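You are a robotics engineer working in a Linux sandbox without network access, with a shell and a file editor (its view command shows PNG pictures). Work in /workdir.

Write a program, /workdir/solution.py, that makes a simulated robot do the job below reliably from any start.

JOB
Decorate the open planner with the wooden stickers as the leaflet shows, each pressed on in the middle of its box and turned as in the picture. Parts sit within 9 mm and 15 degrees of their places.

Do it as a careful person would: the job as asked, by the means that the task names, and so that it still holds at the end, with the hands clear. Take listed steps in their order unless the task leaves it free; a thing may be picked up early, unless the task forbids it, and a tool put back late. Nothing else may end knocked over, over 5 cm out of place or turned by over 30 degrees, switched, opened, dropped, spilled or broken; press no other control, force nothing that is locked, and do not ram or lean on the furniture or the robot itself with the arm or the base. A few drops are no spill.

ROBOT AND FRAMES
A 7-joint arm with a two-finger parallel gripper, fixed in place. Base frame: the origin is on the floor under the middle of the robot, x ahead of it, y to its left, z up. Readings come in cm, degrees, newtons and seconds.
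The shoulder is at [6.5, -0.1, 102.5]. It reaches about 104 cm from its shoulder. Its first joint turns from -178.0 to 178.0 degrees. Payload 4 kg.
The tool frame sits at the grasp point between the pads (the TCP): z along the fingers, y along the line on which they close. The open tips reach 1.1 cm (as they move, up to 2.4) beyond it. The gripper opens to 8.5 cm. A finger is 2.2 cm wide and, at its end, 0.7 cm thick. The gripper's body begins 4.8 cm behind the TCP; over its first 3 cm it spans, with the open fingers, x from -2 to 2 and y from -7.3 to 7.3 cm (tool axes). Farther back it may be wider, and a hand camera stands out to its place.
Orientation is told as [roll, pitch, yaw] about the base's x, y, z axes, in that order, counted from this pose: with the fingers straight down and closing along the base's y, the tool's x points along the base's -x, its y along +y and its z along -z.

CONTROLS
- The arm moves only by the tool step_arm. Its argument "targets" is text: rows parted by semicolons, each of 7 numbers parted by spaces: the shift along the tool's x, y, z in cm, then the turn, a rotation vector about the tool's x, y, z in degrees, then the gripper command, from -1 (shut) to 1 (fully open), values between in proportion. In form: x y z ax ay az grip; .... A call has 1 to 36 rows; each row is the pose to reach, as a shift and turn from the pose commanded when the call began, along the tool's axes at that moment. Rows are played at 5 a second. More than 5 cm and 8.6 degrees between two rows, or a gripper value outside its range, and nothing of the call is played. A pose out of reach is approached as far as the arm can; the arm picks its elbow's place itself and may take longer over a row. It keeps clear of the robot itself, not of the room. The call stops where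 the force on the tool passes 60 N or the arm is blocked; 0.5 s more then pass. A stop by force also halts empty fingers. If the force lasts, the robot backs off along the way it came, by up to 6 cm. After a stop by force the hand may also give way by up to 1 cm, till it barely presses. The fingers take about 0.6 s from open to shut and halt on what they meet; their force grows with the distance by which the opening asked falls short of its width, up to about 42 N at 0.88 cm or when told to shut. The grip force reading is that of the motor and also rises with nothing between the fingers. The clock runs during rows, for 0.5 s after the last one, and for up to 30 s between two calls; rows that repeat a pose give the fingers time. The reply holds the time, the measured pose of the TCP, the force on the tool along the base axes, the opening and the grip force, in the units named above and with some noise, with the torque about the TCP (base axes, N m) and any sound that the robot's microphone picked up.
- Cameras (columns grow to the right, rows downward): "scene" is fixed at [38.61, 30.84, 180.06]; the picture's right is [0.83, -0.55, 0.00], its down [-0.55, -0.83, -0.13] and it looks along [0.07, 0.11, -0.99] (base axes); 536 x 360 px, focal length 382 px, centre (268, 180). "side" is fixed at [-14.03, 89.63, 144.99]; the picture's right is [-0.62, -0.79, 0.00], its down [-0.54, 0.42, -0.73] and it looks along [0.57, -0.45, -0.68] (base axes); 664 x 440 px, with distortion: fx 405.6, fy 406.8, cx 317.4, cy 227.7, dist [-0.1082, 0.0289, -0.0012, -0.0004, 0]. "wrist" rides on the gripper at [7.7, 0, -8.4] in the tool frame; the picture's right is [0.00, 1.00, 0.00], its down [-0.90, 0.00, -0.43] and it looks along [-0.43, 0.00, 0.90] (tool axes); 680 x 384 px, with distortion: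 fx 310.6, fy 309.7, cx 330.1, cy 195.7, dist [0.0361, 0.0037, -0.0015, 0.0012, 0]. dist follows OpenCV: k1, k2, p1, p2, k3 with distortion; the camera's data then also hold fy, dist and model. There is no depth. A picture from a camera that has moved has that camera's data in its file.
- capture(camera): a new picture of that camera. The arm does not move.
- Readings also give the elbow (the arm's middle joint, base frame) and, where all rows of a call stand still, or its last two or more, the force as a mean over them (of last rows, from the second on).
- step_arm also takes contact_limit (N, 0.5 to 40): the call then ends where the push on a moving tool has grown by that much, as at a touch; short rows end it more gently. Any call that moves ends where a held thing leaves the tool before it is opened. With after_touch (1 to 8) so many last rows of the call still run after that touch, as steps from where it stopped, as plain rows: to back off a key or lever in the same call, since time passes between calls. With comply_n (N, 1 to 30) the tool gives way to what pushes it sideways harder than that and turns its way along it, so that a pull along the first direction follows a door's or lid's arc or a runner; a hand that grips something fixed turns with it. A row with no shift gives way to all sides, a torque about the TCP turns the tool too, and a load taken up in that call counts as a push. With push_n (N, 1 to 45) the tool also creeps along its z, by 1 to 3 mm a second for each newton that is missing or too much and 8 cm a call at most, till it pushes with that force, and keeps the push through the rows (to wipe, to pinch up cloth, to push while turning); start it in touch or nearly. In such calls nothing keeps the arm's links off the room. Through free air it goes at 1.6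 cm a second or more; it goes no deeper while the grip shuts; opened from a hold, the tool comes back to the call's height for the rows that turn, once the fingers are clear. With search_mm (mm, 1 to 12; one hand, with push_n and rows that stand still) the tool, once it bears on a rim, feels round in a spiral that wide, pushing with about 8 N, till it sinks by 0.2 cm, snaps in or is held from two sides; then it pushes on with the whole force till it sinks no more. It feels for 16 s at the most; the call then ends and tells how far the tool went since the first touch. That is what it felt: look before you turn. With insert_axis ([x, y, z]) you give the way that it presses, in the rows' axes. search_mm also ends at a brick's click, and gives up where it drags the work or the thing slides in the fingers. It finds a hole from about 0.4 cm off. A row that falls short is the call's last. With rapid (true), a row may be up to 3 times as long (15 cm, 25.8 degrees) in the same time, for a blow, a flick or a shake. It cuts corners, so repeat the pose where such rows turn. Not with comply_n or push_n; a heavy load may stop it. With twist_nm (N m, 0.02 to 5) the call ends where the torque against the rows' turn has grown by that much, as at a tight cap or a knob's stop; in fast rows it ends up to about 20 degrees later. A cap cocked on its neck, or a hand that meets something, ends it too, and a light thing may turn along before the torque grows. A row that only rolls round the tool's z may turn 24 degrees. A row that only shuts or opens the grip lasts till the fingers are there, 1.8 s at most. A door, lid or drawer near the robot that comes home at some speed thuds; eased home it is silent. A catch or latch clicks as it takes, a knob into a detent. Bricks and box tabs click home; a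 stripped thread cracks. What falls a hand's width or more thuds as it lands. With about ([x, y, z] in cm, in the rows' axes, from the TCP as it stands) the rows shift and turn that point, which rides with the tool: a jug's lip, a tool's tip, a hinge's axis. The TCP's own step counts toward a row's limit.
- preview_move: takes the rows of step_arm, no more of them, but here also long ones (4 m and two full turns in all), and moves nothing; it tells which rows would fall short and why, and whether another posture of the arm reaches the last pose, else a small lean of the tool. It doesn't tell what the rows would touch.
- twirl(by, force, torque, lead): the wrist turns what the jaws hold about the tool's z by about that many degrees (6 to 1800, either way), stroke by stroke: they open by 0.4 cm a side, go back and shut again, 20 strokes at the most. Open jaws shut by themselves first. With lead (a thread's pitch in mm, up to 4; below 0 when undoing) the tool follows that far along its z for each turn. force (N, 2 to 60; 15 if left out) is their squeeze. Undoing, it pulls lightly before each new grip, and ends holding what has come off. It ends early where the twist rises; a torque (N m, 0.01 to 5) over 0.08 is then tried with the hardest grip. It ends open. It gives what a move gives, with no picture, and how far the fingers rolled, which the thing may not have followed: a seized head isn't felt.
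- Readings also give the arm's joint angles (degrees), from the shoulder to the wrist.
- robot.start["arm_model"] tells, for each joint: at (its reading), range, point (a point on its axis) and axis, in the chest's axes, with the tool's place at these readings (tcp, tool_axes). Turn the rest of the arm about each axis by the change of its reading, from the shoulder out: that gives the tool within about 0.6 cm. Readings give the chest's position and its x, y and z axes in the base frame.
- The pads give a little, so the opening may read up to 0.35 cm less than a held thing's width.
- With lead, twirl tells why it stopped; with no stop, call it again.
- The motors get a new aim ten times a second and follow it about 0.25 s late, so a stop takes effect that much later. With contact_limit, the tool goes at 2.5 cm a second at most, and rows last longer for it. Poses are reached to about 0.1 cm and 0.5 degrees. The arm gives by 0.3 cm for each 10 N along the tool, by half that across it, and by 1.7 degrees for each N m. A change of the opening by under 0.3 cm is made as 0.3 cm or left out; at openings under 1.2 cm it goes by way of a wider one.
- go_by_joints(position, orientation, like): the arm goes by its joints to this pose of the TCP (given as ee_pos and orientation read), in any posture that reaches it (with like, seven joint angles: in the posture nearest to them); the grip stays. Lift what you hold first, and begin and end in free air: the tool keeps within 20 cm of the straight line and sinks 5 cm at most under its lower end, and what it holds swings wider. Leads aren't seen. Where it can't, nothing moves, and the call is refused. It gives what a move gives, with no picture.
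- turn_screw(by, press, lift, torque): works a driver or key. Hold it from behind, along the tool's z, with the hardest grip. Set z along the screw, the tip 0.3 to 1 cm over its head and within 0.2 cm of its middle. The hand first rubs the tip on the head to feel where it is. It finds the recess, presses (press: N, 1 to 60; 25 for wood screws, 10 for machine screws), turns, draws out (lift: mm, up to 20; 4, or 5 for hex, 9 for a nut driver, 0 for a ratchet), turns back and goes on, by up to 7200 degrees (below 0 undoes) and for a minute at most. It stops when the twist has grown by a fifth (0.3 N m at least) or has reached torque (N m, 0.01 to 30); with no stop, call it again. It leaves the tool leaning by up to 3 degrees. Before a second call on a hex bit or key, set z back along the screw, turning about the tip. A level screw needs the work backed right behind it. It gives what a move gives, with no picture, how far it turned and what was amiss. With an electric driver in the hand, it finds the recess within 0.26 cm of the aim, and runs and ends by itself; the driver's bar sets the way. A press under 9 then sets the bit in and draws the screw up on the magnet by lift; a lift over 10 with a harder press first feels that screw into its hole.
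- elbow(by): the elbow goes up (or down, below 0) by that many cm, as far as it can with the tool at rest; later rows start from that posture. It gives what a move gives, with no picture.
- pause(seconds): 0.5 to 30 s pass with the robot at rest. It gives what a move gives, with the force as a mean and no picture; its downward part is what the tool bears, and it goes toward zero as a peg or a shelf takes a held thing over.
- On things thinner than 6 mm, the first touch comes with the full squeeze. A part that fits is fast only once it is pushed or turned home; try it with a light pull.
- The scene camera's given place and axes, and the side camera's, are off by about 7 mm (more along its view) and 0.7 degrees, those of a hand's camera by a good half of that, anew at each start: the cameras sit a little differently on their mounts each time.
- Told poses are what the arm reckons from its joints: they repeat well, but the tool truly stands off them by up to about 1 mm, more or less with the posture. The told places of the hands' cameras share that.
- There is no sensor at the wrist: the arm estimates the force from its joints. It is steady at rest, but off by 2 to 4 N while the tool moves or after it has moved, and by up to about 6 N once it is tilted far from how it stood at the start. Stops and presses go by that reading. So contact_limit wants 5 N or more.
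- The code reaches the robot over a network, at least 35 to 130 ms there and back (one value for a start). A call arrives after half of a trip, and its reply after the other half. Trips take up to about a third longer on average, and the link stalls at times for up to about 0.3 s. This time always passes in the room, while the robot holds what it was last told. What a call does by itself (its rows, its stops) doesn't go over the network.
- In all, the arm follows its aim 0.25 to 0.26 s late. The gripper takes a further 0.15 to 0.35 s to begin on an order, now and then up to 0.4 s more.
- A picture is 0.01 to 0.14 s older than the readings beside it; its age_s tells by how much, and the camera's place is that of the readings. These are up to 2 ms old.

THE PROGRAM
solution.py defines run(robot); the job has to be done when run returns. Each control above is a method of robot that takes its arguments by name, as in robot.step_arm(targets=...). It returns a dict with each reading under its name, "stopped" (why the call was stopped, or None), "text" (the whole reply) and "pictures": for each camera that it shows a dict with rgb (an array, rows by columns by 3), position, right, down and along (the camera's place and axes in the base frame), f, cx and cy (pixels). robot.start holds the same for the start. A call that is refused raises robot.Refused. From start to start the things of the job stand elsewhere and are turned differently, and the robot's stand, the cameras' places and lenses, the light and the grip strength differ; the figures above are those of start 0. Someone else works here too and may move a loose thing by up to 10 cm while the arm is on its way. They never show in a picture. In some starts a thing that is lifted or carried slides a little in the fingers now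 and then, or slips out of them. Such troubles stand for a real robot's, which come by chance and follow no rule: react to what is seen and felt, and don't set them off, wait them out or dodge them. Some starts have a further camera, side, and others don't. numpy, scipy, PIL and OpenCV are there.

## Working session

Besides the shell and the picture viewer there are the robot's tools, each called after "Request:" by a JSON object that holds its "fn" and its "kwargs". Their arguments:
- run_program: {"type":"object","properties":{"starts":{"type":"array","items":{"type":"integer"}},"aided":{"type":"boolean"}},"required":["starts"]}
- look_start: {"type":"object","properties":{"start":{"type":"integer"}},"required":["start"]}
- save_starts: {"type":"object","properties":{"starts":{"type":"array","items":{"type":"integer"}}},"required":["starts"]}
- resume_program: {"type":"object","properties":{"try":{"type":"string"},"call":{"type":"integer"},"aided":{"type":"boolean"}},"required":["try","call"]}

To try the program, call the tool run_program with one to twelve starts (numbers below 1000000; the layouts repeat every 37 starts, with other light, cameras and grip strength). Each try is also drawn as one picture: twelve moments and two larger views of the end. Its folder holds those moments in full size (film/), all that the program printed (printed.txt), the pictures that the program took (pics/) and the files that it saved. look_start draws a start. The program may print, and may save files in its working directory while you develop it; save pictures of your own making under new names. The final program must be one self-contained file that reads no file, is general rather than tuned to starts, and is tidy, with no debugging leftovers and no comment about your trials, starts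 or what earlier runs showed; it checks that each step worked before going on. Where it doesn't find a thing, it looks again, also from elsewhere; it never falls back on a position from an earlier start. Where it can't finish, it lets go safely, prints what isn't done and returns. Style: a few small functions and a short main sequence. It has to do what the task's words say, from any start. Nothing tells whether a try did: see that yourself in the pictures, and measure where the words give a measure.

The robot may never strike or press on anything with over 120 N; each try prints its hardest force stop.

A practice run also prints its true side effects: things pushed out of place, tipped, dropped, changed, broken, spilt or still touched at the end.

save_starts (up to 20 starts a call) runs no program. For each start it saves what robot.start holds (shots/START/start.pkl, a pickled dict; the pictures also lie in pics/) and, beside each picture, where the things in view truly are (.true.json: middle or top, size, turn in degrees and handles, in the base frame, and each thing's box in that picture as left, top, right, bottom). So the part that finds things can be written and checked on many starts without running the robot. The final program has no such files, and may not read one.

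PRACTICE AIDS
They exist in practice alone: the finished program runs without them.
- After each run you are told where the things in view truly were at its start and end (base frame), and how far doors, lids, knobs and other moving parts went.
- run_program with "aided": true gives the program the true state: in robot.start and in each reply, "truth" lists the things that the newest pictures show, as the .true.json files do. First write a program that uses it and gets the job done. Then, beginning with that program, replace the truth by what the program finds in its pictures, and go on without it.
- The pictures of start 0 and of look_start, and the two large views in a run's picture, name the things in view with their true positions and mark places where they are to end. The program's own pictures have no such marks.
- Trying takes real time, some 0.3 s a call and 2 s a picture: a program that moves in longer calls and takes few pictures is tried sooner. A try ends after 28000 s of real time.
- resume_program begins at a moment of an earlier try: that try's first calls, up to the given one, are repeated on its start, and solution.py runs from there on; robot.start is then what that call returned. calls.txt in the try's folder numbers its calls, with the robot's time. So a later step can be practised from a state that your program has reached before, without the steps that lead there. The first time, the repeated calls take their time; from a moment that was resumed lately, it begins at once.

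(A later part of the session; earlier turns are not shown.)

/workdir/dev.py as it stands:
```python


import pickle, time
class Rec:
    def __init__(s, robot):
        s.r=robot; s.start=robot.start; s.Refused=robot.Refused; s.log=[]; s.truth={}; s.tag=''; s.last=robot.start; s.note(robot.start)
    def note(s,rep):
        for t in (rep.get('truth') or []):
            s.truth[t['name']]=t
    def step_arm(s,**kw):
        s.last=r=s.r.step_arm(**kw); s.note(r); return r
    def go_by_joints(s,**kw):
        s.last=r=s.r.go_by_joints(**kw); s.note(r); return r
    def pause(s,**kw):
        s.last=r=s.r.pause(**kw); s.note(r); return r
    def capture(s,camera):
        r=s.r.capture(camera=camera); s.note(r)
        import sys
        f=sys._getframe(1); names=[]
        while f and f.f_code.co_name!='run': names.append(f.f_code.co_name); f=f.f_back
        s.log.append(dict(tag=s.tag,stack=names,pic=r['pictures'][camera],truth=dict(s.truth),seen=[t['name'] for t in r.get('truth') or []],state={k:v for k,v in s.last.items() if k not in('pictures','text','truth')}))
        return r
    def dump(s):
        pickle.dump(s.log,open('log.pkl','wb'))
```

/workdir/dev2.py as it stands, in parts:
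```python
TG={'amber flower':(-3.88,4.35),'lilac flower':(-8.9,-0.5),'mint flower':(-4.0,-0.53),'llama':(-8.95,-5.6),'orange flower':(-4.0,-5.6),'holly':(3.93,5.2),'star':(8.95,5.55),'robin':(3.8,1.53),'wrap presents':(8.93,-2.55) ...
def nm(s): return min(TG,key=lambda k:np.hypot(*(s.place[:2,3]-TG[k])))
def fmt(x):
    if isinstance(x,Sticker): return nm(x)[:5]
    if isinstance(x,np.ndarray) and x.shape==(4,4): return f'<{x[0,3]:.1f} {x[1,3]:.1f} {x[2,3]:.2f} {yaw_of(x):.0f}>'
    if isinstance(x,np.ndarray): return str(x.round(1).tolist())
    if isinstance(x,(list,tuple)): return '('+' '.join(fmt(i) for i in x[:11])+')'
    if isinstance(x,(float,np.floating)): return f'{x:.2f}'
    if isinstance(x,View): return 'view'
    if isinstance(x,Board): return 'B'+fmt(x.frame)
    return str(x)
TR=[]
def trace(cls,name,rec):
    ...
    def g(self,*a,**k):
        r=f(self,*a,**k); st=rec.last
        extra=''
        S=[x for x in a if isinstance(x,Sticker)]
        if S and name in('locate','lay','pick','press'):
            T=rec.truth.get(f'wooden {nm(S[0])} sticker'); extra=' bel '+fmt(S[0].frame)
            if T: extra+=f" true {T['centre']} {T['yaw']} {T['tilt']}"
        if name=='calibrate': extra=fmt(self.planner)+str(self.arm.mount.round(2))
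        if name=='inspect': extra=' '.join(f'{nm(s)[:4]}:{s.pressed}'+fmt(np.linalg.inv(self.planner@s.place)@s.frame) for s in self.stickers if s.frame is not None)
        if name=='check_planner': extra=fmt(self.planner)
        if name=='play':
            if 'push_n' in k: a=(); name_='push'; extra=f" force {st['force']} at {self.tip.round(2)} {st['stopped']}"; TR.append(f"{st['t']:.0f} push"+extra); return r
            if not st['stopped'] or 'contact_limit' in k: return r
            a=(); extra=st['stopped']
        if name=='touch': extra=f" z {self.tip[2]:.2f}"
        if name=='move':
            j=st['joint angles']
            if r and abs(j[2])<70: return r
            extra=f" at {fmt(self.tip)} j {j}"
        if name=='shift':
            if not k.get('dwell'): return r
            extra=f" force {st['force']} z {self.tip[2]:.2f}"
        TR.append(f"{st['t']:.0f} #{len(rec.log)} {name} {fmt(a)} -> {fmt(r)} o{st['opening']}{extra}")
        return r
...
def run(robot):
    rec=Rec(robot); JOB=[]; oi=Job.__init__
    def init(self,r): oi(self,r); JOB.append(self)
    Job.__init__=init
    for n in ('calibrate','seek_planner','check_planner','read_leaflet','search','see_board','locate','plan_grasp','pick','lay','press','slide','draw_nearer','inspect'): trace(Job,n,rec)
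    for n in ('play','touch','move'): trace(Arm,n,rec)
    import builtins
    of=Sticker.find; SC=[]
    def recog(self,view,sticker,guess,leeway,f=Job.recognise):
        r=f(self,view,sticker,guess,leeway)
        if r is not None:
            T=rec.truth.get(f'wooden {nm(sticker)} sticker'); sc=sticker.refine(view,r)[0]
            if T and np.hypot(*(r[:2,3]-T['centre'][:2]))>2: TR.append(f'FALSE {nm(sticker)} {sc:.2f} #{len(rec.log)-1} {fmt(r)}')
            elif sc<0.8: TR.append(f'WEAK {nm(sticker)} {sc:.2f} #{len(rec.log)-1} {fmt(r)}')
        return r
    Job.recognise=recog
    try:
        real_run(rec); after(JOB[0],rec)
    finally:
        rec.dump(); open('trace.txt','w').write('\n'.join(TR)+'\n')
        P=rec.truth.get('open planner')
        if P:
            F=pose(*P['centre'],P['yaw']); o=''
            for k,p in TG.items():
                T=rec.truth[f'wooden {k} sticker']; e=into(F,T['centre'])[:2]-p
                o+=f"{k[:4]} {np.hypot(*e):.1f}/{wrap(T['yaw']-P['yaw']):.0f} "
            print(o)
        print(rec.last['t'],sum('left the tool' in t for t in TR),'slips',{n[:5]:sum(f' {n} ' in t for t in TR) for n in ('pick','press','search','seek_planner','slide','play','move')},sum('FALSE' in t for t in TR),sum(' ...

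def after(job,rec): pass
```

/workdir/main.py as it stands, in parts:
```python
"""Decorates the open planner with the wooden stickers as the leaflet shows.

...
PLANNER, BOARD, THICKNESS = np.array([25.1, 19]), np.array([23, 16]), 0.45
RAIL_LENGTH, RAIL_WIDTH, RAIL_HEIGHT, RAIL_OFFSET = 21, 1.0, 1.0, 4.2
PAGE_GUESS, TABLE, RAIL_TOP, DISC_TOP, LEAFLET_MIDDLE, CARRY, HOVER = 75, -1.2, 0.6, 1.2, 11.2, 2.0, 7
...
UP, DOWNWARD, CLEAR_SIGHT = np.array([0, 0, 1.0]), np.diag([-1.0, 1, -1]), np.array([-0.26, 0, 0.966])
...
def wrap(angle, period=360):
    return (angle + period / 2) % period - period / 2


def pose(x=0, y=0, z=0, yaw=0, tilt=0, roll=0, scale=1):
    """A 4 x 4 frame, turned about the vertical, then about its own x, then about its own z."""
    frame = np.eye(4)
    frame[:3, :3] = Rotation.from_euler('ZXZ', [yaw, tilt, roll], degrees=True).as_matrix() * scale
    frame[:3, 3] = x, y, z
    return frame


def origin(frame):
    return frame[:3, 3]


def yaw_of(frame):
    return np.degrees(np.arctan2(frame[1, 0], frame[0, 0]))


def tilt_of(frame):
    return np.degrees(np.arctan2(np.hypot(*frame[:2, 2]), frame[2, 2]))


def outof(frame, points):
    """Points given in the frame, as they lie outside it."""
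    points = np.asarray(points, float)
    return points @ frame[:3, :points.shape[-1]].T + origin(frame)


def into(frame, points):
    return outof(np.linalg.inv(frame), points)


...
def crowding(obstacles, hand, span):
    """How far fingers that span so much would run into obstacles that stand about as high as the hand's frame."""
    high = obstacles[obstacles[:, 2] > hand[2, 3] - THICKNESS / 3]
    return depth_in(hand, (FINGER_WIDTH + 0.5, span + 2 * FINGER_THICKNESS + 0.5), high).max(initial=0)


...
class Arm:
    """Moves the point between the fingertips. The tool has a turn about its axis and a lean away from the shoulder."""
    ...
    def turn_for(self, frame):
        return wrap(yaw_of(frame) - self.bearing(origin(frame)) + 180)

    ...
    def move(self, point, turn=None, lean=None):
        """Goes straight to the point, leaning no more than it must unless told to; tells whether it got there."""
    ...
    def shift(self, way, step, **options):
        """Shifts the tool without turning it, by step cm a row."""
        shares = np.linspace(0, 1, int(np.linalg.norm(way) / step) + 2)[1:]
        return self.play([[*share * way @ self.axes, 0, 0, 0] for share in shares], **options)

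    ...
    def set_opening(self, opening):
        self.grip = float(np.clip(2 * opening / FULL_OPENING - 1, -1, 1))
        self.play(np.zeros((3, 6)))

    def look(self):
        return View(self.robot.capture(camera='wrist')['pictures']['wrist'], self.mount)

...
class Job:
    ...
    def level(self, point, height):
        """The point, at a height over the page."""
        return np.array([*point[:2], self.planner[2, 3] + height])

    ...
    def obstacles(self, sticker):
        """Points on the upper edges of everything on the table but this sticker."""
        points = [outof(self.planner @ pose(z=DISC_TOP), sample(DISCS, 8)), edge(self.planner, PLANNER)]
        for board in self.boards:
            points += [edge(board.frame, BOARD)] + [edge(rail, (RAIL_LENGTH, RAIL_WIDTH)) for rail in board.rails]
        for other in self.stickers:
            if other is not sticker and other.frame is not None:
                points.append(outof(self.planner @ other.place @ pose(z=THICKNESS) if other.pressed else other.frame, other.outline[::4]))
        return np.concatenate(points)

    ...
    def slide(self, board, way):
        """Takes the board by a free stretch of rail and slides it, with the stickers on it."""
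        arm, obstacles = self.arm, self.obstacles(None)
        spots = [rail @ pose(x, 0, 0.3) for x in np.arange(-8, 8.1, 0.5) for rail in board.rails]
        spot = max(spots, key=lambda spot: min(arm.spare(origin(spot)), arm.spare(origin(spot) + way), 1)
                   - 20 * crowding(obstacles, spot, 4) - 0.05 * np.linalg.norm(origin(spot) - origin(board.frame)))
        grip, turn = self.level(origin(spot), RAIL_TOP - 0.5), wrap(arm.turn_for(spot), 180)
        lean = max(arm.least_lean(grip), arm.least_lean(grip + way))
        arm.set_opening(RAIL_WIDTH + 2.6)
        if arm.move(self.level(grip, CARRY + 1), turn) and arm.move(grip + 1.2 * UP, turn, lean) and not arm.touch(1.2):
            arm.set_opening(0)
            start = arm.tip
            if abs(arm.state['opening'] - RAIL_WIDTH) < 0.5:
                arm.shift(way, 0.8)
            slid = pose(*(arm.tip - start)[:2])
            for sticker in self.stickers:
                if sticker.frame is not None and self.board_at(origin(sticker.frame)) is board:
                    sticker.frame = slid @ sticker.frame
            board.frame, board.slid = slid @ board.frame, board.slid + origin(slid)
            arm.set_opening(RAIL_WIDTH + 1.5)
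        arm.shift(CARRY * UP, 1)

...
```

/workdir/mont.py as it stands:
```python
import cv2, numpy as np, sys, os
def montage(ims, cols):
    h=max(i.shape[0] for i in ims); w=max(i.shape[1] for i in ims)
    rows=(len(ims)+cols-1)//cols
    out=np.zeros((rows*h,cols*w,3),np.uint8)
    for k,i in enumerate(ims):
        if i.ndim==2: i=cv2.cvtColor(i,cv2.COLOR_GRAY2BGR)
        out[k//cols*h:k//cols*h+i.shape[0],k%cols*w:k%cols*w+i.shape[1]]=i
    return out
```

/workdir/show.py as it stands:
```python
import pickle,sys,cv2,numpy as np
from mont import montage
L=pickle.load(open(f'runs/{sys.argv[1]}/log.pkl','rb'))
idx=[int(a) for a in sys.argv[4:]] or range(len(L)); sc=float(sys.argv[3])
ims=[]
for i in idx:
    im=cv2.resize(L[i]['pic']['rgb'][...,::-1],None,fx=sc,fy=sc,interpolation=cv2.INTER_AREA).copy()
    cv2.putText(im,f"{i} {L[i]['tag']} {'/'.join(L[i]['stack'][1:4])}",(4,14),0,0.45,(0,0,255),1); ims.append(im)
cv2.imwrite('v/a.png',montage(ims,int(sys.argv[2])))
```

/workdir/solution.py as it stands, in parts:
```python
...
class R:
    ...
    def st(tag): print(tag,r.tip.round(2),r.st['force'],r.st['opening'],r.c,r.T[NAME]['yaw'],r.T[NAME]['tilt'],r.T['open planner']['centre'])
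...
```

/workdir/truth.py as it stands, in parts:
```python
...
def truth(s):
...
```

```bash
cd /workdir && python - <<'EOF'
s=open('main.py').read()
def rep(a,b,n=1):
    global s
    assert s.count(a)==n,(a,s.count(a))
    s=s.replace(a,b)
rep("THICKNESS / 3]","THICKNESS / 2]")
rep("rail @ pose(x, 0, 0.3)","rail @ pose(x, 0, THICKNESS)")
rep("= 21, 1.0, 1.0, 4.2","= 22, 1.0, 1.0, 4.2")
rep("""                points.append(outof(self.planner @ other.place @ pose(z=THICKNESS) if other.pressed else other.frame, other.outline[::4]))
""","""                on_rail = pose(*self.level(origin(other.frame), RAIL_TOP), yaw_of(other.frame))
                points.append(outof((self.planner @ other.place if other.pressed else on_rail) @ pose(z=THICKNESS), other.outline[::4]))
""")
open('main.py','w').write(s)
s=open('dev2.py').read()
rep("('locate','lay','pick','press')","('locate','lay','pick','press','sweep','stays')")
rep("'press','slide','draw_nearer','inspect'): trace","'press','stays','sweep','slide','draw_nearer','inspect'): trace")
rep("('pick','press','search',","('pick','press','sweep','search',")
rep("""return f'<{x[0,3]:.1f} {x[1,3]:.1f} {x[2,3]:.2f} {yaw_of(x):.0f}>'""","""return f'<{x[0,3]:.1f} {x[1,3]:.1f} {x[2,3]:.2f} {yaw_of(x):.0f}>'+(f't{tilt_of(x):.0f}' if tilt_of(x)>1 else '')""")
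rep("    for n in ('play','touch','move')","    before(rec)\n    for n in ('play','touch','move')")
rep("def after(job,rec): pass","def after(job,rec): pass\ndef before(rec): pass")
open('dev2.py','w').write(s)
EOF
cat > x_tilt.py <<'EOF'

def rels(rec):
    P=rec.truth['open planner']; return P,{k:rec.truth[f'wooden {k} sticker'] for k in TG}
def tilt_test(job,rec):
    arm=job.arm; P0,S0=rels(rec); F=pose(*P0['centre'][:2],75.2,P0['yaw'])
    print(' '.join(f"{k[:4]} {np.hypot(*(into(F,S0[k]['centre'])[:2]-p)):.1f}/{wrap(S0[k]['yaw']-P0['yaw']):.0f}" for k,p in TG.items()))
    turn=wrap(arm.turn_for(F),180); p=origin(F)
    arm.set_opening(1.3); arm.move(p+4*UP,turn); arm.move(p+0.15*UP,turn); arm.set_opening(0); print('disc',arm.state['opening'])
    arm.shift(16*UP,0.6); arm.look()
    def dists():
        P,S=rels(rec); return {k:np.linalg.norm(np.subtract(S[k]['centre'],P['centre'])) for k in S},{k:S[k] for k in S},P
    d0,_,P=dists(); print('lifted',P['centre'],P['tilt'],arm.state['force'])
    for ang in (30,20):
        arm.play([[0,0,0,-ang*k/8,0,0] for k in range(1,9)]+[[0,0,0,-ang,0,0]]*6); arm.look()
        d,S,P=dists(); print('tilt',P['tilt'],'left:',[k for k in d if abs(d[k]-d0[k])>0.35 or abs(S[k]['tilt']-P['tilt'])>8])
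def after(job,rec): tilt_test(job,rec)
EOF
cat > x_drop.py <<'EOF'

import sys
def before(rec):
    rng=np.random.default_rng(int(abs(rec.start['pictures']['scene']['position'][0])*1000)+SEED); done=set(); op=Arm.play
    def play(self,rows,**k):
        f=sys._getframe(1); st=[]
        while f: st.append(f); f=f.f_back
        lay=[f for f in st if f.f_code.co_name=='lay']; mv=[f for f in st if f.f_code.co_name=='move']
        if lay and mv and self.holding and len(rows)>3:
            s=lay[0].f_locals['sticker']
            if s not in done and (mv[0].f_locals['count']<=20 or rng.random()<0.7):
                done.add(s); n=int(rng.integers(0,len(rows)-3)); g=2*(self.state['opening']+0.7)/8.5-1
                rows=rows[:n+5]
                self.state=self.robot.step_arm(targets='; '.join(' '.join(f'{v:.3f}' for v in (*r,-1 if i<n else g)) for i,r in enumerate(rows)))
                self.state=self.robot.step_arm(targets='0 0 0 0 0 0 -1; 0 0 0 0 0 0 -1')
                self.robot.capture(camera='wrist')
                T=rec.truth[f'wooden {nm(s)} sticker']; TR.append(f"DROP {nm(s)} {T['centre']} tilt {T['tilt']} o{self.state['opening']}"); DR.append(f"{nm(s)[:4]}:{T['centre'][2]}/{T['tilt']}")
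                return False
        return op(self,rows,**k)
    Arm.play=play
DR=[]; SEED=0
def after(job,rec): print(*DR)
EOF
cat main.py dev.py dev2.py x_tilt.py > solution.py
```

```text
(no output)
```

Request:
{"fn": "run_program", "kwargs": {"starts": [5,1], "aided": true}}

```text
start 5: the program ran to its end; ended at 1284 s after 712 calls; force stops 0; side effects: wk planner is still touched; picture: runs/028_start5/film.png
truly, at the start (base frame, cm): open planner middle [39.4, 40.7, 75.2], turned 40.0 degrees; wooden robin sticker middle [9.9, 59.4, 76.0], turned -42.0 degrees; wooden mint flower sticker middle [14.8, 53.7, 76.0], turned -58.0 degrees; wooden fir tree sticker middle [20.0, 48.2, 76.0], turned -45.0 degrees; wooden orange flower sticker middle [16.3, 64.9, 76.0], turned -54.0 degrees; wooden holly sticker middle [21.0, 59.0, 76.0], turned -39.0 degrees; wooden llama sticker middle [26.3, 53.6, 76.0], turned -52.0 degrees; wooden leaf sticker middle [53.8, 15.5, 76.0], turned -38.0 degrees; wooden wrap presents sticker middle [59.1, 10.2, 76.0], turned -54.0 degrees; wooden lilac flower sticker middle [64.5, 4.9, 76.0], turned -41.0 degrees; wooden star sticker middle [59.8, 21.6, 76.0], turned -50.0 degrees; wooden amber flower sticker middle [65.0, 16.2, 76.0], turned -35.0 degrees; long sticker board middle [18.0, 56.4, 74.9], turned -49.0 degrees
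truly, at the end (base frame, cm): open planner middle [44.5, 40.8, 91.8], turned 46.0 degrees; wooden robin sticker middle [46.3, 44.3, 90.9], turned 47.0 degrees; wooden mint flower sticker middle [41.8, 37.8, 92.3], turned 46.0 degrees; wooden fir tree sticker middle [50.1, 40.8, 96.8], turned 47.0 degrees; wooden orange flower sticker middle [44.3, 35.4, 96.2], turned 47.0 degrees; wooden holly sticker middle [44.7, 46.0, 88.1], turned 46.0 degrees; wooden llama sticker middle [40.9, 31.9, 96.2], turned 46.0 degrees; wooden leaf sticker middle [45.5, 41.0, 92.9], turned 105.0 degrees; wooden wrap presents sticker middle [51.8, 46.2, 93.9], turned 45.0 degrees; wooden lilac flower sticker middle [38.5, 34.3, 92.3], turned 46.0 degrees; wooden star sticker middle [48.0, 49.9, 87.9], turned -159.0 degrees; wooden amber flower sticker middle [39.7, 40.1, 88.7], turned 46.0 degrees; sticker leaflet middle [58.5, 60.5, 87.3], turned -43.0 degrees; long sticker board middle [17.8, 56.8, 74.9], turned -49.0 degrees; short sticker board middle [62.1, 13.5, 74.9], turned -44.0 degrees
Not done: the sticker for the box at (9, -7) cm on the planner is not pressed on in its place.
ambe 0.0/-1 lila 0.1/0 mint 0.0/-1 llam 0.0/0 oran 0.1/0 holl 0.1/-1 star 0.1/144 robi 0.1/1 wrap 0.1/-2 fir  0.1/0 leaf 9.8/68
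disc 0.39
lifted [42.9, 42.3, 90.7] 0 [0.1, -0.1, -4.7]
tilt 29 left: []
tilt 49 left: []
ambe 1.4/0 lila 0.3/0 mint 0.4/0 llam 2.0/0 oran 2.0/1 holl 1.7/0 star 1.7/155 robi 0.4/1 wrap 1.1/-1 fir  2.3/1 leaf 10.1/59 
1283.7 7 slips {'pick': 38, 'press': 10, 'sweep': 0, 'searc': 2, 'seek_': 9, 'slide': 0, 'play': 7, 'move': 9} 0 1

start 1: the program ran to its end; ended at 1309 s after 587 calls; force stops 0; side effects: none; picture: runs/028_start1/film.png
truly, at the start (base frame, cm): open planner middle [41.0, 41.1, 75.2], turned 27.0 degrees; wooden robin sticker middle [6.2, 61.2, 76.0], turned -33.0 degrees; wooden mint flower sticker middle [11.9, 56.2, 76.0], turned -49.0 degrees; wooden fir tree sticker middle [17.9, 51.5, 76.0], turned -36.0 degrees; wooden orange flower sticker middle [11.8, 67.5, 76.0], turned -45.0 degrees; wooden holly sticker middle [17.3, 62.4, 76.0], turned -30.0 degrees; wooden llama sticker middle [23.2, 57.8, 76.0], turned -43.0 degrees; wooden leaf sticker middle [49.0, 19.8, 76.0], turned -30.0 degrees; wooden wrap presents sticker middle [55.0, 15.3, 76.0], turned -46.0 degrees; wooden lilac flower sticker middle [61.0, 10.7, 76.0], turned -33.0 degrees; wooden star sticker middle [54.2, 26.6, 76.0], turned -42.0 degrees; wooden amber flower sticker middle [60.0, 22.0, 76.0], turned -27.0 degrees; short sticker board middle [57.5, 18.6, 74.9], turned -37.0 degrees; sticker leaflet middle [64.7, 61.0, 87.3], turned -54.0 degrees
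truly, at the end (base frame, cm): open planner middle [41.1, 41.0, 75.2], turned 27.0 degrees; wooden robin sticker middle [43.8, 44.0, 75.4], turned 28.0 degrees; wooden mint flower sticker middle [37.7, 38.6, 75.4], turned 28.0 degrees; wooden fir tree sticker middle [47.5, 37.2, 75.4], turned 27.0 degrees; wooden orange flower sticker middle [40.0, 34.1, 75.4], turned 28.0 degrees; wooden holly sticker middle [42.1, 47.4, 75.4], turned 28.0 degrees; wooden llama sticker middle [35.7, 31.9, 75.4], turned 24.0 degrees; wooden leaf sticker middle [52.0, 39.3, 75.4], turned 26.0 degrees; wooden wrap presents sticker middle [50.1, 42.7, 75.4], turned 25.0 degrees; wooden lilac flower sticker middle [33.4, 36.4, 75.4], turned 28.0 degrees; wooden star sticker middle [46.5, 50.0, 75.4], turned 171.0 degrees; wooden amber flower sticker middle [35.6, 43.1, 75.4], turned 27.0 degrees; short sticker board middle [57.7, 18.6, 74.9], turned -37.0 degrees; sticker leaflet middle [64.7, 61.0, 87.3], turned -54.0 degrees; long sticker board middle [14.5, 59.8, 74.9], turned -41.0 degrees
ambe 0.0/0 lila 0.1/0 mint 0.0/1 llam 0.1/-3 oran 0.0/0 holl 0.1/0 star 0.0/144 robi 0.1/0 wrap 0.1/-2 fir  0.1/0 leaf 0.1/-1
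disc 0.4
lifted [41.1, 41.0, 75.2] 0 [0.0, -0.8, -1.1]
tilt 0 left: []
tilt 0 left: []
ambe 0.1/0 lila 0.1/1 mint 0.1/1 llam 0.1/-3 oran 0.1/1 holl 0.1/1 star 0.1/144 robi 0.1/1 wrap 0.1/-2 fir  0.0/0 leaf 0.1/-1 
1308.8 2 slips {'pick': 15, 'press': 12, 'sweep': 0, 'searc': 3, 'seek_': 1, 'slide': 0, 'play': 2, 'move': 1} 0 3
```

```bash
cd /workdir && grep -v "^[0-9]* push\|touch\|plan_grasp" runs/028_start5/trace.txt | cut -c1-190 | head -150
```

```text
8 #2 seek_planner () -> None o8.52
24 #5 move ([30.9, 30.6, 91.3] 0 42) -> False o8.52 at [32.0, 32.1, 91.4] j [45.2, 5.7, -6.3, 139.9, -38.7, -1.6, 38.4]
24 #6 calibrate () -> None o8.52<39.4 40.8 75.29 39>[-0.07 -0.17  0.16 -0.02  0.55 -0.96]
37 #8 read_leaflet () -> None o8.52
47 #10 see_board ([59.3, 19.4, 75.3]) -> B<62.1 13.3 74.89 -45> o8.52
84 #13 see_board ([14.4, 56.1, 75.3]) -> B<18.0 56.6 74.89 -49> o8.52
85 #14 search ((leaf fir t orang llama wrap  lilac mint  robin amber holly star)) -> True o8.52
124 #16 locate (leaf) -> view o8.52 bel <53.9 15.5 76.48 -39> true [53.8, 15.5, 76.0] -38.0 0
139 #16 pick (leaf) -> <-0.0 -0.0 0.00 -65> o1.95 bel <53.9 15.5 76.48 -39> true [53.9, 15.6, 77.1] -38.0 0
141 #16 play () -> False o0.0stopped in row 9: the held thing left the tool; the commanded pose is now the measured one
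141 #16 move ([50.4, 41.4, 77.3] 111.45) -> False o0.0 at [52.1, 28.1, 77.1] j [16.1, 50.1, -27.1, 84.6, 26.5, 51.7, 63.8]
142 #16 lay (leaf <-0.0 -0.0 0.00 -65>) -> None o0.0 bel <52.1 28.2 77.13 0> true [52.6, 25.2, 74.2] -63.0 0
146 #18 locate (leaf) -> view o0.0 bel <52.7 25.2 74.43 -64> true [52.6, 25.2, 74.2] -63.0 0
160 #18 pick (leaf) -> <-0.0 -0.0 0.00 -45> o1.77 bel <52.7 25.2 74.43 -64> true [52.7, 25.2, 77.5] -65.0 0
161 #18 play () -> False o0.0stopped in row 5: the held thing left the tool; the commanded pose is now the measured one
161 #18 move ([50.4, 41.4, 77.3] 131.45) -> False o0.0 at [52.0, 29.9, 77.3] j [20.1, 50.1, -23.4, 82.5, 23.0, 52.2, 50.4]
162 #18 lay (leaf <-0.0 -0.0 0.00 -45>) -> None o0.0 bel <52.0 29.9 77.26 -34> true [52.5, 27.5, 74.2] -53.0 0
166 #20 locate (leaf) -> view o0.0 bel <52.6 27.6 74.54 -54> true [52.5, 27.5, 74.2] -53.0 0
183 #20 pick (leaf) -> <-0.0 -0.0 0.00 135> o1.77 bel <52.6 27.6 74.54 -54> true [52.5, 27.4, 77.4] -54.0 0
196 #23 seek_planner () -> None o1.77
196 #23 check_planner (view) -> False o1.77<39.4 40.8 75.29 39>
207 #24 play () -> False o0.0stopped in row 2: the held thing left the tool; the commanded pose is now the measured one
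207 #24 move ([36.4, 37.3, 106.9] 0 15) -> False o0.0 at [36.4, 37.2, 106.9] j [47.9, 11.4, -3.3, 87.2, 0.8, 66.1, -0.4]
211 #26 seek_planner () -> None o0.0
211 #26 check_planner (view) -> False o0.0<39.4 40.8 75.29 39>
217 #26 lay (leaf <-0.0 -0.0 0.00 135>) -> None o0.0 bel <50.4 41.6 77.36 40> true [36.5, 36.1, 75.4] 44.0 0
218 #27 locate (leaf) -> None o0.0 bel <50.4 41.6 77.36 40> true [36.5, 36.1, 75.4] 44.0 0
223 #28 see_board ([50.4, 41.6, 75.3]) -> None o8.52
224 #29 search ((leaf)) -> True o8.52
253 #31 locate (leaf) -> view o8.52 bel <36.4 36.0 75.43 42> true [36.5, 36.1, 75.4] 44.0 0
253 #31 check_planner (view) -> True o8.52<39.5 40.7 75.29 39>
265 #31 pick (leaf) -> <-0.0 -0.0 0.00 135> o1.8 bel <36.4 36.0 75.43 42> true [36.5, 36.0, 77.7] 44.0 0
278 #34 seek_planner () -> None o1.77
278 #34 check_planner (view) -> False o1.77<39.3 40.8 75.29 39>
280 #34 play () -> False o0.0stopped in row 8: the held thing left the tool; the commanded pose is now the measured one
280 #34 move ([50.2, 41.4, 77.3] -48.71) -> False o0.0 at [43.7, 40.8, 85.3] j [49.7, 42.0, 5.1, 76.9, -4.2, 61.5, 32.7]
282 #34 lay (leaf <-0.0 -0.0 0.00 135>) -> None o0.0 bel <43.7 41.0 85.28 122> true [42.9, 40.8, 75.4] 130.0 0
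286 #36 locate (leaf) -> view o0.0 bel <43.0 40.9 75.61 129> true [42.9, 40.8, 75.4] 130.0 0
286 #36 check_planner (view) -> True o0.0<39.4 40.8 75.29 39>
297 #36 pick (leaf) -> <-0.0 -0.0 0.00 135> o1.77 bel <43.0 40.9 75.61 129> true [42.9, 40.8, 77.5] 127.0 1
310 #39 seek_planner () -> None o1.77
310 #39 check_planner (view) -> False o1.77<39.4 40.9 75.29 39>
324 #42 seek_planner () -> None o1.77
324 #42 check_planner (view) -> False o1.77<39.4 40.8 75.29 39>
339 #44 play () -> False o0.0stopped in row 12: the held thing left the tool; the commanded pose is now the measured one
339 #44 move ([39.6, 40.4, 90.5] 78.57 0) -> False o0.0 at [39.7, 40.3, 90.5] j [59.6, 35.4, 16.5, 80.1, -10.5, 66.3, 86.9]
339 #45 seek_planner () -> None o0.0
339 #45 check_planner (view) -> False o0.0<39.3 40.9 75.29 39>
341 #45 lay (leaf <-0.0 -0.0 0.00 135>) -> None o0.0 bel <39.6 40.4 90.52 172> true [41.1, 40.6, 75.4] 113.0 0
345 #47 locate (leaf) -> view o0.0 bel <41.1 40.7 75.73 112> true [41.1, 40.6, 75.4] 113.0 0
345 #47 check_planner (view) -> True o0.0<39.4 40.9 75.29 39>
358 #47 pick (leaf) -> None o4.29 bel <41.1 40.7 75.73 112> true [41.7, 41.2, 75.4] 115.0 0
358 #47 move ([41.3, 41.0, 77.3]) -> False o4.23 at [41.1, 40.8, 76.5] j [56.6, 47.5, 12.8, 85.7, -12.2, 48.6, 92.3]
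362 #49 locate (leaf) -> view o4.23 bel <41.7 41.3 75.85 114> true [41.7, 41.2, 75.4] 115.0 0
371 #51 seek_planner () -> None o4.29
371 #51 check_planner (view) -> False o4.29<40.5 41.9 75.29 40>
376 #53 locate (leaf) -> view o4.29 bel <41.7 41.3 75.74 115> true [41.7, 41.2, 75.4] 115.0 0
376 #53 check_planner (view) -> True o4.29<40.5 41.9 75.29 40>
388 #53 pick (leaf) -> <0.0 -0.0 0.00 -160> o2.64 bel <41.7 41.3 75.74 115> true [41.5, 41.3, 77.2] 131.0 4
389 #53 play () -> False o0.0stopped in row 4: the held thing left the tool; the commanded pose is now the measured one
389 #53 move ([51.6, 42.6, 77.3] 16.77) -> False o0.0 at [45.0, 41.9, 77.2] j [56.9, 50.5, 18.7, 78.2, -17.7, 53.9, 75.1]
390 #53 lay (leaf <0.0 -0.0 0.00 -160>) -> None o0.0 bel <45.0 41.9 77.23 89> true [44.2, 42.0, 75.4] 114.0 0
394 #55 locate (leaf) -> view o0.0 bel <44.2 42.1 75.69 112> true [44.2, 42.0, 75.4] 114.0 0
403 #57 seek_planner () -> None o0.0
403 #57 check_planner (view) -> False o0.0<42.8 42.3 75.29 45>
409 #59 locate (fir t) -> view o0.0 bel <20.0 48.3 76.38 -46> true [20.0, 48.2, 76.0] -45.0 0
424 #59 pick (fir t) -> <0.3 -0.1 0.00 -110> o2.31 bel <20.0 48.3 76.38 -46> true [20.0, 48.3, 77.3] -45.0 0
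429 #60 check_planner (view) -> True o2.31<42.9 42.4 75.29 45>
436 #60 lay (fir t <0.3 -0.1 0.00 -110>) -> None o3.27 bel <50.1 40.8 75.33 45> true [50.1, 40.6, 75.4] 46.0 0
440 #62 locate (fir t) -> view o3.27 bel <50.1 40.7 75.73 45> true [50.1, 40.6, 75.4] 46.0 0
440 #62 check_planner (view) -> True o3.27<42.8 42.4 75.29 45>
459 #62 press (fir t) -> True o0.0 bel <50.1 40.7 75.73 45> true [50.1, 40.6, 75.4] 46.0 0
460 #63 stays (fir t) -> True o0.0 bel <50.1 40.7 75.74 45> true [50.1, 40.6, 75.4] 46.0 0
466 #65 locate (orang) -> view o0.0 bel <16.3 65.1 76.32 -55> true [16.3, 65.0, 76.0] -54.0 0
480 #65 pick (orang) -> <0.0 0.0 0.00 -85> o2.49 bel <16.3 65.1 76.32 -55> true [16.1, 65.1, 77.3] -53.0 0
487 #66 check_planner (view) -> True o2.49<42.9 42.3 75.29 45>
493 #66 lay (orang <0.0 0.0 0.00 -85>) -> None o3.45 bel <44.0 35.5 75.31 46> true [44.1, 35.4, 75.4] 46.0 0
497 #68 locate (orang) -> view o3.45 bel <44.1 35.5 75.81 46> true [44.1, 35.4, 75.4] 46.0 0
497 #68 check_planner (view) -> True o3.45<42.9 42.3 75.29 45>
517 #68 press (orang) -> True o0.0 bel <44.1 35.5 75.81 46> true [44.1, 35.4, 75.4] 46.0 0
518 #69 stays (orang) -> True o0.0 bel <44.1 35.5 75.74 46> true [44.1, 35.4, 75.4] 46.0 0
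523 #71 locate (llama) -> view o0.0 bel <26.2 53.9 76.44 -54> true [26.2, 53.8, 76.0] -52.0 0
537 #71 pick (llama) -> <0.1 0.0 0.00 -75> o2.28 bel <26.2 53.9 76.44 -54> true [26.0, 53.8, 77.2] -53.0 0
539 #71 play () -> False o0.0stopped in row 6: the held thing left the tool; the commanded pose is now the measured one
539 #71 move ([40.6, 32.1, 77.3] 107.13) -> False o0.0 at [30.0, 48.2, 77.2] j [70.7, 46.5, 12.6, 86.1, -12.5, 48.5, 24.8]
540 #71 lay (llama <0.1 0.0 0.00 -75>) -> None o0.0 bel <29.9 48.2 77.19 -27> true [28.2, 50.7, 75.0] -82.0 0
WEAK llama 0.80 #72 <28.3 50.7 75.14 -84>t9
544 #73 locate (llama) -> view o0.0 bel <28.3 50.7 75.19 -84> true [28.2, 50.7, 75.0] -82.0 0
560 #73 pick (llama) -> <0.5 0.2 0.00 -150> o3.69 bel <28.3 50.7 75.19 -84> true [28.3, 50.8, 77.4] -82.0 0
566 #74 check_planner (view) -> True o3.69<43.0 42.3 75.29 45>
572 #74 lay (llama <0.5 0.2 0.00 -150>) -> None o4.71 bel <40.7 32.0 75.22 45> true [40.6, 31.9, 75.4] 46.0 0
576 #76 locate (llama) -> view o4.71 bel <40.6 32.0 75.63 42> true [40.6, 31.9, 75.4] 46.0 0
576 #76 check_planner (view) -> True o4.71<43.0 42.3 75.29 45>
596 #76 press (llama) -> True o0.0 bel <40.6 32.0 75.63 42> true [40.6, 31.9, 75.4] 46.0 0
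597 #77 stays (llama) -> True o0.0 bel <40.6 32.0 75.74 42> true [40.6, 31.9, 75.4] 46.0 0
603 #79 locate (wrap ) -> view o0.0 bel <59.2 10.2 76.14 -54> true [59.2, 10.2, 76.0] -54.0 0
616 #79 pick (wrap ) -> <-0.0 0.0 0.00 -105> o3.12 bel <59.2 10.2 76.14 -54> true [59.1, 10.1, 77.5] -54.0 0
622 #80 check_planner (view) -> True o3.12<42.8 42.5 75.29 45>
628 #80 lay (wrap  <-0.0 0.0 0.00 -105>) -> None o4.17 bel <50.9 47.0 75.28 45> true [50.9, 46.9, 75.4] 44.0 0
632 #82 locate (wrap ) -> view o4.17 bel <50.9 47.0 75.69 43> true [50.9, 46.9, 75.4] 44.0 0
632 #82 check_planner (view) -> True o4.17<42.8 42.4 75.29 45>
653 #82 press (wrap ) -> True o0.0 bel <50.9 47.0 75.69 43> true [50.9, 46.9, 75.4] 44.0 0
654 #83 stays (wrap ) -> True o0.0 bel <50.9 47.0 75.74 46> true [50.9, 46.9, 75.4] 44.0 0
660 #85 locate (lilac) -> view o0.0 bel <64.6 5.0 76.35 -42> true [64.6, 4.9, 76.0] -41.0 0
673 #85 pick (lilac) -> <-0.0 0.0 0.00 -120> o2.52 bel <64.6 5.0 76.35 -42> true [64.5, 5.0, 77.3] -40.0 0
680 #86 check_planner (view) -> True o2.52<42.9 42.2 75.29 45>
686 #86 lay (lilac <-0.0 0.0 0.00 -120>) -> None o3.48 bel <37.0 35.7 75.31 45> true [37.0, 35.5, 75.4] 46.0 0
690 #88 locate (lilac) -> view o3.48 bel <37.0 35.6 75.68 45> true [37.0, 35.5, 75.4] 46.0 0
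690 #88 check_planner (view) -> True o3.48<42.9 42.3 75.29 45>
710 #88 press (lilac) -> True o0.0 bel <37.0 35.6 75.68 45> true [37.0, 35.5, 75.4] 46.0 0
710 #89 stays (lilac) -> True o0.0 bel <37.0 35.6 75.74 45> true [37.0, 35.5, 75.4] 46.0 0
716 #91 locate (mint ) -> view o0.0 bel <14.7 54.0 76.40 -58> true [14.8, 53.9, 76.0] -58.0 0
730 #91 pick (mint ) -> <0.1 0.1 0.00 -65> o2.52 bel <14.7 54.0 76.40 -58> true [14.6, 53.9, 77.3] -58.0 0
735 #92 check_planner (view) -> True o2.52<42.9 42.4 75.29 45>
742 #92 lay (mint  <0.1 0.1 0.00 -65>) -> None o3.48 bel <40.4 39.3 75.32 45> true [40.4, 39.1, 75.4] 45.0 0
747 #94 locate (mint ) -> view o3.48 bel <40.4 39.2 75.76 45> true [40.4, 39.1, 75.4] 45.0 0
747 #94 check_planner (view) -> True o3.48<42.9 42.4 75.29 45>
768 #94 press (mint ) -> True o0.0 bel <40.4 39.2 75.76 45> true [40.4, 39.1, 75.4] 45.0 0
770 #95 stays (mint ) -> True o0.0 bel <40.4 39.3 75.74 45> true [40.4, 39.1, 75.4] 45.0 0
775 #97 locate (robin) -> view o0.0 bel <9.7 59.8 76.37 -42> true [9.7, 59.7, 76.0] -42.0 0
793 #97 pick (robin) -> <0.2 -0.1 0.00 -120> o2.91 bel <9.7 59.8 76.37 -42> true [9.7, 59.8, 77.3] -42.0 0
799 #98 check_planner (view) -> True o2.91<42.8 42.4 75.29 45>
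805 #98 lay (robin <0.2 -0.1 0.00 -120>) -> None o3.96 bel <44.5 46.2 75.31 45> true [44.4, 46.0, 75.4] 47.0 0
809 #100 locate (robin) -> view o3.96 bel <44.4 46.1 75.65 47> true [44.4, 46.0, 75.4] 47.0 0
809 #100 check_planner (view) -> True o3.96<42.8 42.4 75.29 45>
829 #100 press (robin) -> True o0.0 bel <44.4 46.1 75.65 47> true [44.4, 46.0, 75.4] 47.0 0
830 #101 stays (robin) -> True o0.0 bel <44.4 46.2 75.74 47> true [44.4, 46.0, 75.4] 47.0 0
837 #103 locate (amber) -> view o0.0 bel <65.1 16.4 76.35 -35> true [65.0, 16.3, 76.0] -35.0 0
850 #103 pick (amber) -> <-0.1 0.1 0.00 -120> o2.91 bel <65.1 16.4 76.35 -35> true [65.0, 16.3, 77.4] -34.0 0
856 #104 check_planner (view) -> True o2.91<42.9 42.3 75.29 45>
863 #104 lay (amber <-0.1 0.1 0.00 -120>) -> None o3.87 bel <37.1 42.7 75.30 45> true [37.0, 42.5, 75.4] 45.0 0
867 #106 locate (amber) -> view o3.87 bel <37.1 42.7 75.74 45> true [37.0, 42.5, 75.4] 45.0 0
867 #106 check_planner (view) -> True o3.87<42.9 42.3 75.29 45>
888 #106 press (amber) -> True o0.0 bel <37.1 42.7 75.74 45> true [37.0, 42.5, 75.4] 45.0 0
889 #107 stays (amber) -> True o0.0 bel <37.0 42.7 75.74 45> true [37.0, 42.5, 75.4] 45.0 0
894 #109 locate (holly) -> view o0.0 bel <20.9 59.4 76.25 -41> true [20.8, 59.3, 76.0] -39.0 0
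908 #109 pick (holly) -> <-0.3 0.2 0.00 -120> o2.52 bel <20.9 59.4 76.25 -41> true [21.0, 59.4, 77.4] -33.0 0
912 #110 check_planner (view) -> True o2.52<42.8 42.3 75.29 45>
919 #110 lay (holly <-0.3 0.2 0.00 -120>) -> None o3.48 bel <41.9 48.8 75.32 45> true [41.8, 48.6, 75.4] 45.0 0
923 #112 locate (holly) -> view o3.48 bel <41.9 48.7 75.67 44> true [41.8, 48.6, 75.4] 45.0 0
923 #112 check_planner (view) -> True o3.48<42.8 42.4 75.29 45>
943 #112 press (holly) -> True o0.0 bel <41.9 48.7 75.67 44> true [41.8, 48.6, 75.4] 45.0 0
944 #113 stays (holly) -> True o0.0 bel <41.9 48.7 75.74 44> true [41.8, 48.6, 75.4] 45.0 0
949 #115 locate (star) -> view o0.0 bel <59.7 21.6 76.40 166> true [59.7, 21.7, 76.0] -49.0 0
961 #115 pick (star) -> <-0.0 0.0 0.00 70> o2.67 bel <59.7 21.6 76.40 166> true [59.7, 21.7, 77.3] -52.0 0
967 #116 check_planner (view) -> True o2.67<42.7 42.4 75.29 45>
973 #116 lay (star <-0.0 0.0 0.00 70>) -> None o3.69 bel <45.0 52.7 75.29 45> true [45.2, 52.5, 75.4] -170.0 0
977 #118 locate (star) -> view o3.69 bel <45.0 52.7 75.83 45> true [45.2, 52.5, 75.4] -170.0 0
977 #118 check_planner (view) -> True o3.69<42.7 42.4 75.29 45>
997 #118 press (star) -> True o0.0 bel <45.0 52.7 75.83 45> true [45.2, 52.5, 75.4] -170.0 0
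```

```bash
cd /workdir && python show.py 028_start5 3 0.7 20 31 36 46 47 48 ; tail -n +150 runs/028_start5/trace.txt | grep -v "^[0-9]* push\|plan_grasp" | cut -c1-190 | sed -n '/ stays (star)/,$p' | head -60
```

```text
998 #119 stays (star) -> True o0.0 bel <45.0 52.8 75.74 45> true [45.2, 52.5, 75.4] -170.0 0
1007 #120 check_planner (view) -> True o8.49<42.8 42.4 75.29 45>
1007 #120 inspect () -> None o8.49leaf:False<-8.2 5.3 0.39 67> fir :True<-0.1 -0.0 0.45 0> oran:True<-0.1 -0.1 0.45 2> llam:True<-0.0 -0.0 0.45 0> wrap:True<0.0 0.0 0.45 -4> lila:True<0.0 -0
1012 #122 locate (leaf) -> view o8.49 bel <44.2 42.2 75.80 114> true [44.2, 42.0, 75.4] 114.0 0
1012 #122 check_planner (view) -> True o8.49<42.8 42.4 75.29 45>
1021 #122 touch (1.50) -> True o2.97 z 76.38
1021 #122 pick (leaf) -> None o2.97 bel <44.2 42.2 75.80 114> true [44.2, 42.0, 75.4] 114.0 0
1026 #124 locate (leaf) -> view o2.97 bel <44.3 42.1 75.69 114> true [44.2, 42.0, 75.4] 114.0 0
1026 #124 check_planner (view) -> True o2.97<42.9 42.4 75.29 45>
1034 #124 touch (1.50) -> True o2.97 z 76.30
1034 #124 pick (leaf) -> None o2.97 bel <44.3 42.1 75.69 114> true [44.2, 42.0, 75.4] 114.0 0
1039 #126 locate (leaf) -> view o2.97 bel <44.3 42.0 75.56 112> true [44.2, 42.0, 75.4] 114.0 0
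1039 #126 check_planner (view) -> True o2.97<42.9 42.4 75.29 45>
1046 #126 touch (1.50) -> True o2.97 z 76.36
1046 #126 pick (leaf) -> None o2.97 bel <44.3 42.0 75.56 112> true [44.2, 42.0, 75.4] 114.0 0
1050 #128 locate (leaf) -> view o2.97 bel <44.2 42.1 75.60 112> true [44.2, 42.0, 75.4] 114.0 0
1050 #128 check_planner (view) -> True o2.97<42.9 42.4 75.29 45>
1058 #128 touch (1.50) -> True o2.97 z 76.35
1058 #128 pick (leaf) -> None o2.97 bel <44.2 42.1 75.60 112> true [44.2, 42.0, 75.4] 114.0 0
1062 #130 locate (leaf) -> view o2.97 bel <44.3 42.1 75.62 114> true [44.2, 42.0, 75.4] 114.0 0
1062 #130 check_planner (view) -> True o2.97<42.9 42.4 75.29 45>
1069 #130 touch (1.50) -> True o2.97 z 76.37
1069 #130 pick (leaf) -> None o2.97 bel <44.3 42.1 75.62 114> true [44.2, 42.0, 75.4] 114.0 0
1074 #132 locate (leaf) -> view o2.97 bel <44.3 42.0 75.50 112> true [44.2, 42.0, 75.4] 114.0 0
1074 #132 check_planner (view) -> True o2.97<42.9 42.4 75.29 45>
1080 #132 touch (1.50) -> True o2.97 z 76.37
1080 #132 pick (leaf) -> None o2.97 bel <44.3 42.0 75.50 112> true [44.2, 42.0, 75.4] 114.0 0
1085 #134 locate (leaf) -> view o2.97 bel <44.3 42.1 75.59 114> true [44.2, 42.0, 75.4] 114.0 0
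1085 #134 check_planner (view) -> True o2.97<42.9 42.4 75.29 45>
1092 #134 touch (1.50) -> True o2.97 z 76.38
1092 #134 pick (leaf) -> None o2.97 bel <44.3 42.1 75.59 114> true [44.2, 42.0, 75.4] 114.0 0
1097 #136 locate (leaf) -> view o2.97 bel <44.3 42.1 75.70 112> true [44.2, 42.0, 75.4] 114.0 0
1097 #136 check_planner (view) -> True o2.97<42.9 42.4 75.29 45>
1104 #136 touch (1.50) -> True o2.97 z 76.36
1104 #136 pick (leaf) -> None o2.97 bel <44.3 42.1 75.70 112> true [44.2, 42.0, 75.4] 114.0 0
1109 #138 locate (leaf) -> view o2.97 bel <44.3 42.0 75.57 112> true [44.2, 42.0, 75.4] 114.0 0
1109 #138 check_planner (view) -> True o2.97<42.9 42.4 75.29 45>
1115 #138 touch (1.50) -> True o2.97 z 76.35
1115 #138 pick (leaf) -> None o2.97 bel <44.3 42.0 75.57 112> true [44.2, 42.0, 75.4] 114.0 0
1120 #140 locate (leaf) -> view o2.97 bel <44.3 42.1 75.70 112> true [44.2, 42.0, 75.4] 114.0 0
1120 #140 check_planner (view) -> True o2.97<42.9 42.4 75.29 45>
1127 #140 touch (1.50) -> True o2.55 z 76.41
1127 #140 pick (leaf) -> None o2.55 bel <44.3 42.1 75.70 112> true [44.3, 42.0, 75.4] 114.0 0
1133 #141 check_planner (view) -> True o8.52<42.9 42.4 75.29 45>
1133 #141 inspect () -> None o8.52leaf:False<-8.2 5.3 0.40 67> fir :True<-0.1 -0.0 0.45 -0> oran:True<-0.0 -0.1 0.45 1> llam:True<0.0 -0.0 0.45 -0> wrap:True<0.0 0.0 0.45 -5> lila:True<0.1 0
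1138 #143 locate (leaf) -> view o8.52 bel <44.3 42.1 75.63 112> true [44.3, 42.0, 75.4] 114.0 0
1138 #143 check_planner (view) -> True o8.52<42.9 42.4 75.29 45>
1147 #143 touch (1.50) -> True o2.97 z 76.41
1147 #143 pick (leaf) -> None o2.97 bel <44.3 42.1 75.63 112> true [44.3, 42.0, 75.4] 114.0 0
1151 #145 locate (leaf) -> view o2.97 bel <44.3 42.1 75.64 112> true [44.3, 42.0, 75.4] 114.0 0
1151 #145 check_planner (view) -> True o2.97<42.9 42.4 75.29 45>
1158 #145 touch (1.50) -> True o2.97 z 76.32
1158 #145 pick (leaf) -> None o2.97 bel <44.3 42.1 75.64 112> true [44.3, 42.0, 75.4] 114.0 0
1163 #147 locate (leaf) -> view o2.97 bel <44.3 42.0 75.65 114> true [44.3, 42.0, 75.4] 114.0 0
1163 #147 check_planner (view) -> True o2.97<42.9 42.4 75.29 45>
1170 #147 touch (1.50) -> True o2.97 z 76.33
1170 #147 pick (leaf) -> None o2.97 bel <44.3 42.0 75.65 114> true [44.3, 42.0, 75.4] 114.0 0
1175 #149 locate (leaf) -> view o2.97 bel <44.3 42.1 75.64 112> true [44.3, 42.0, 75.4] 114.0 0
1175 #149 check_planner (view) -> True o2.97<42.9 42.4 75.29 45>
1182 #149 touch (1.50) -> True o2.97 z 76.35
```

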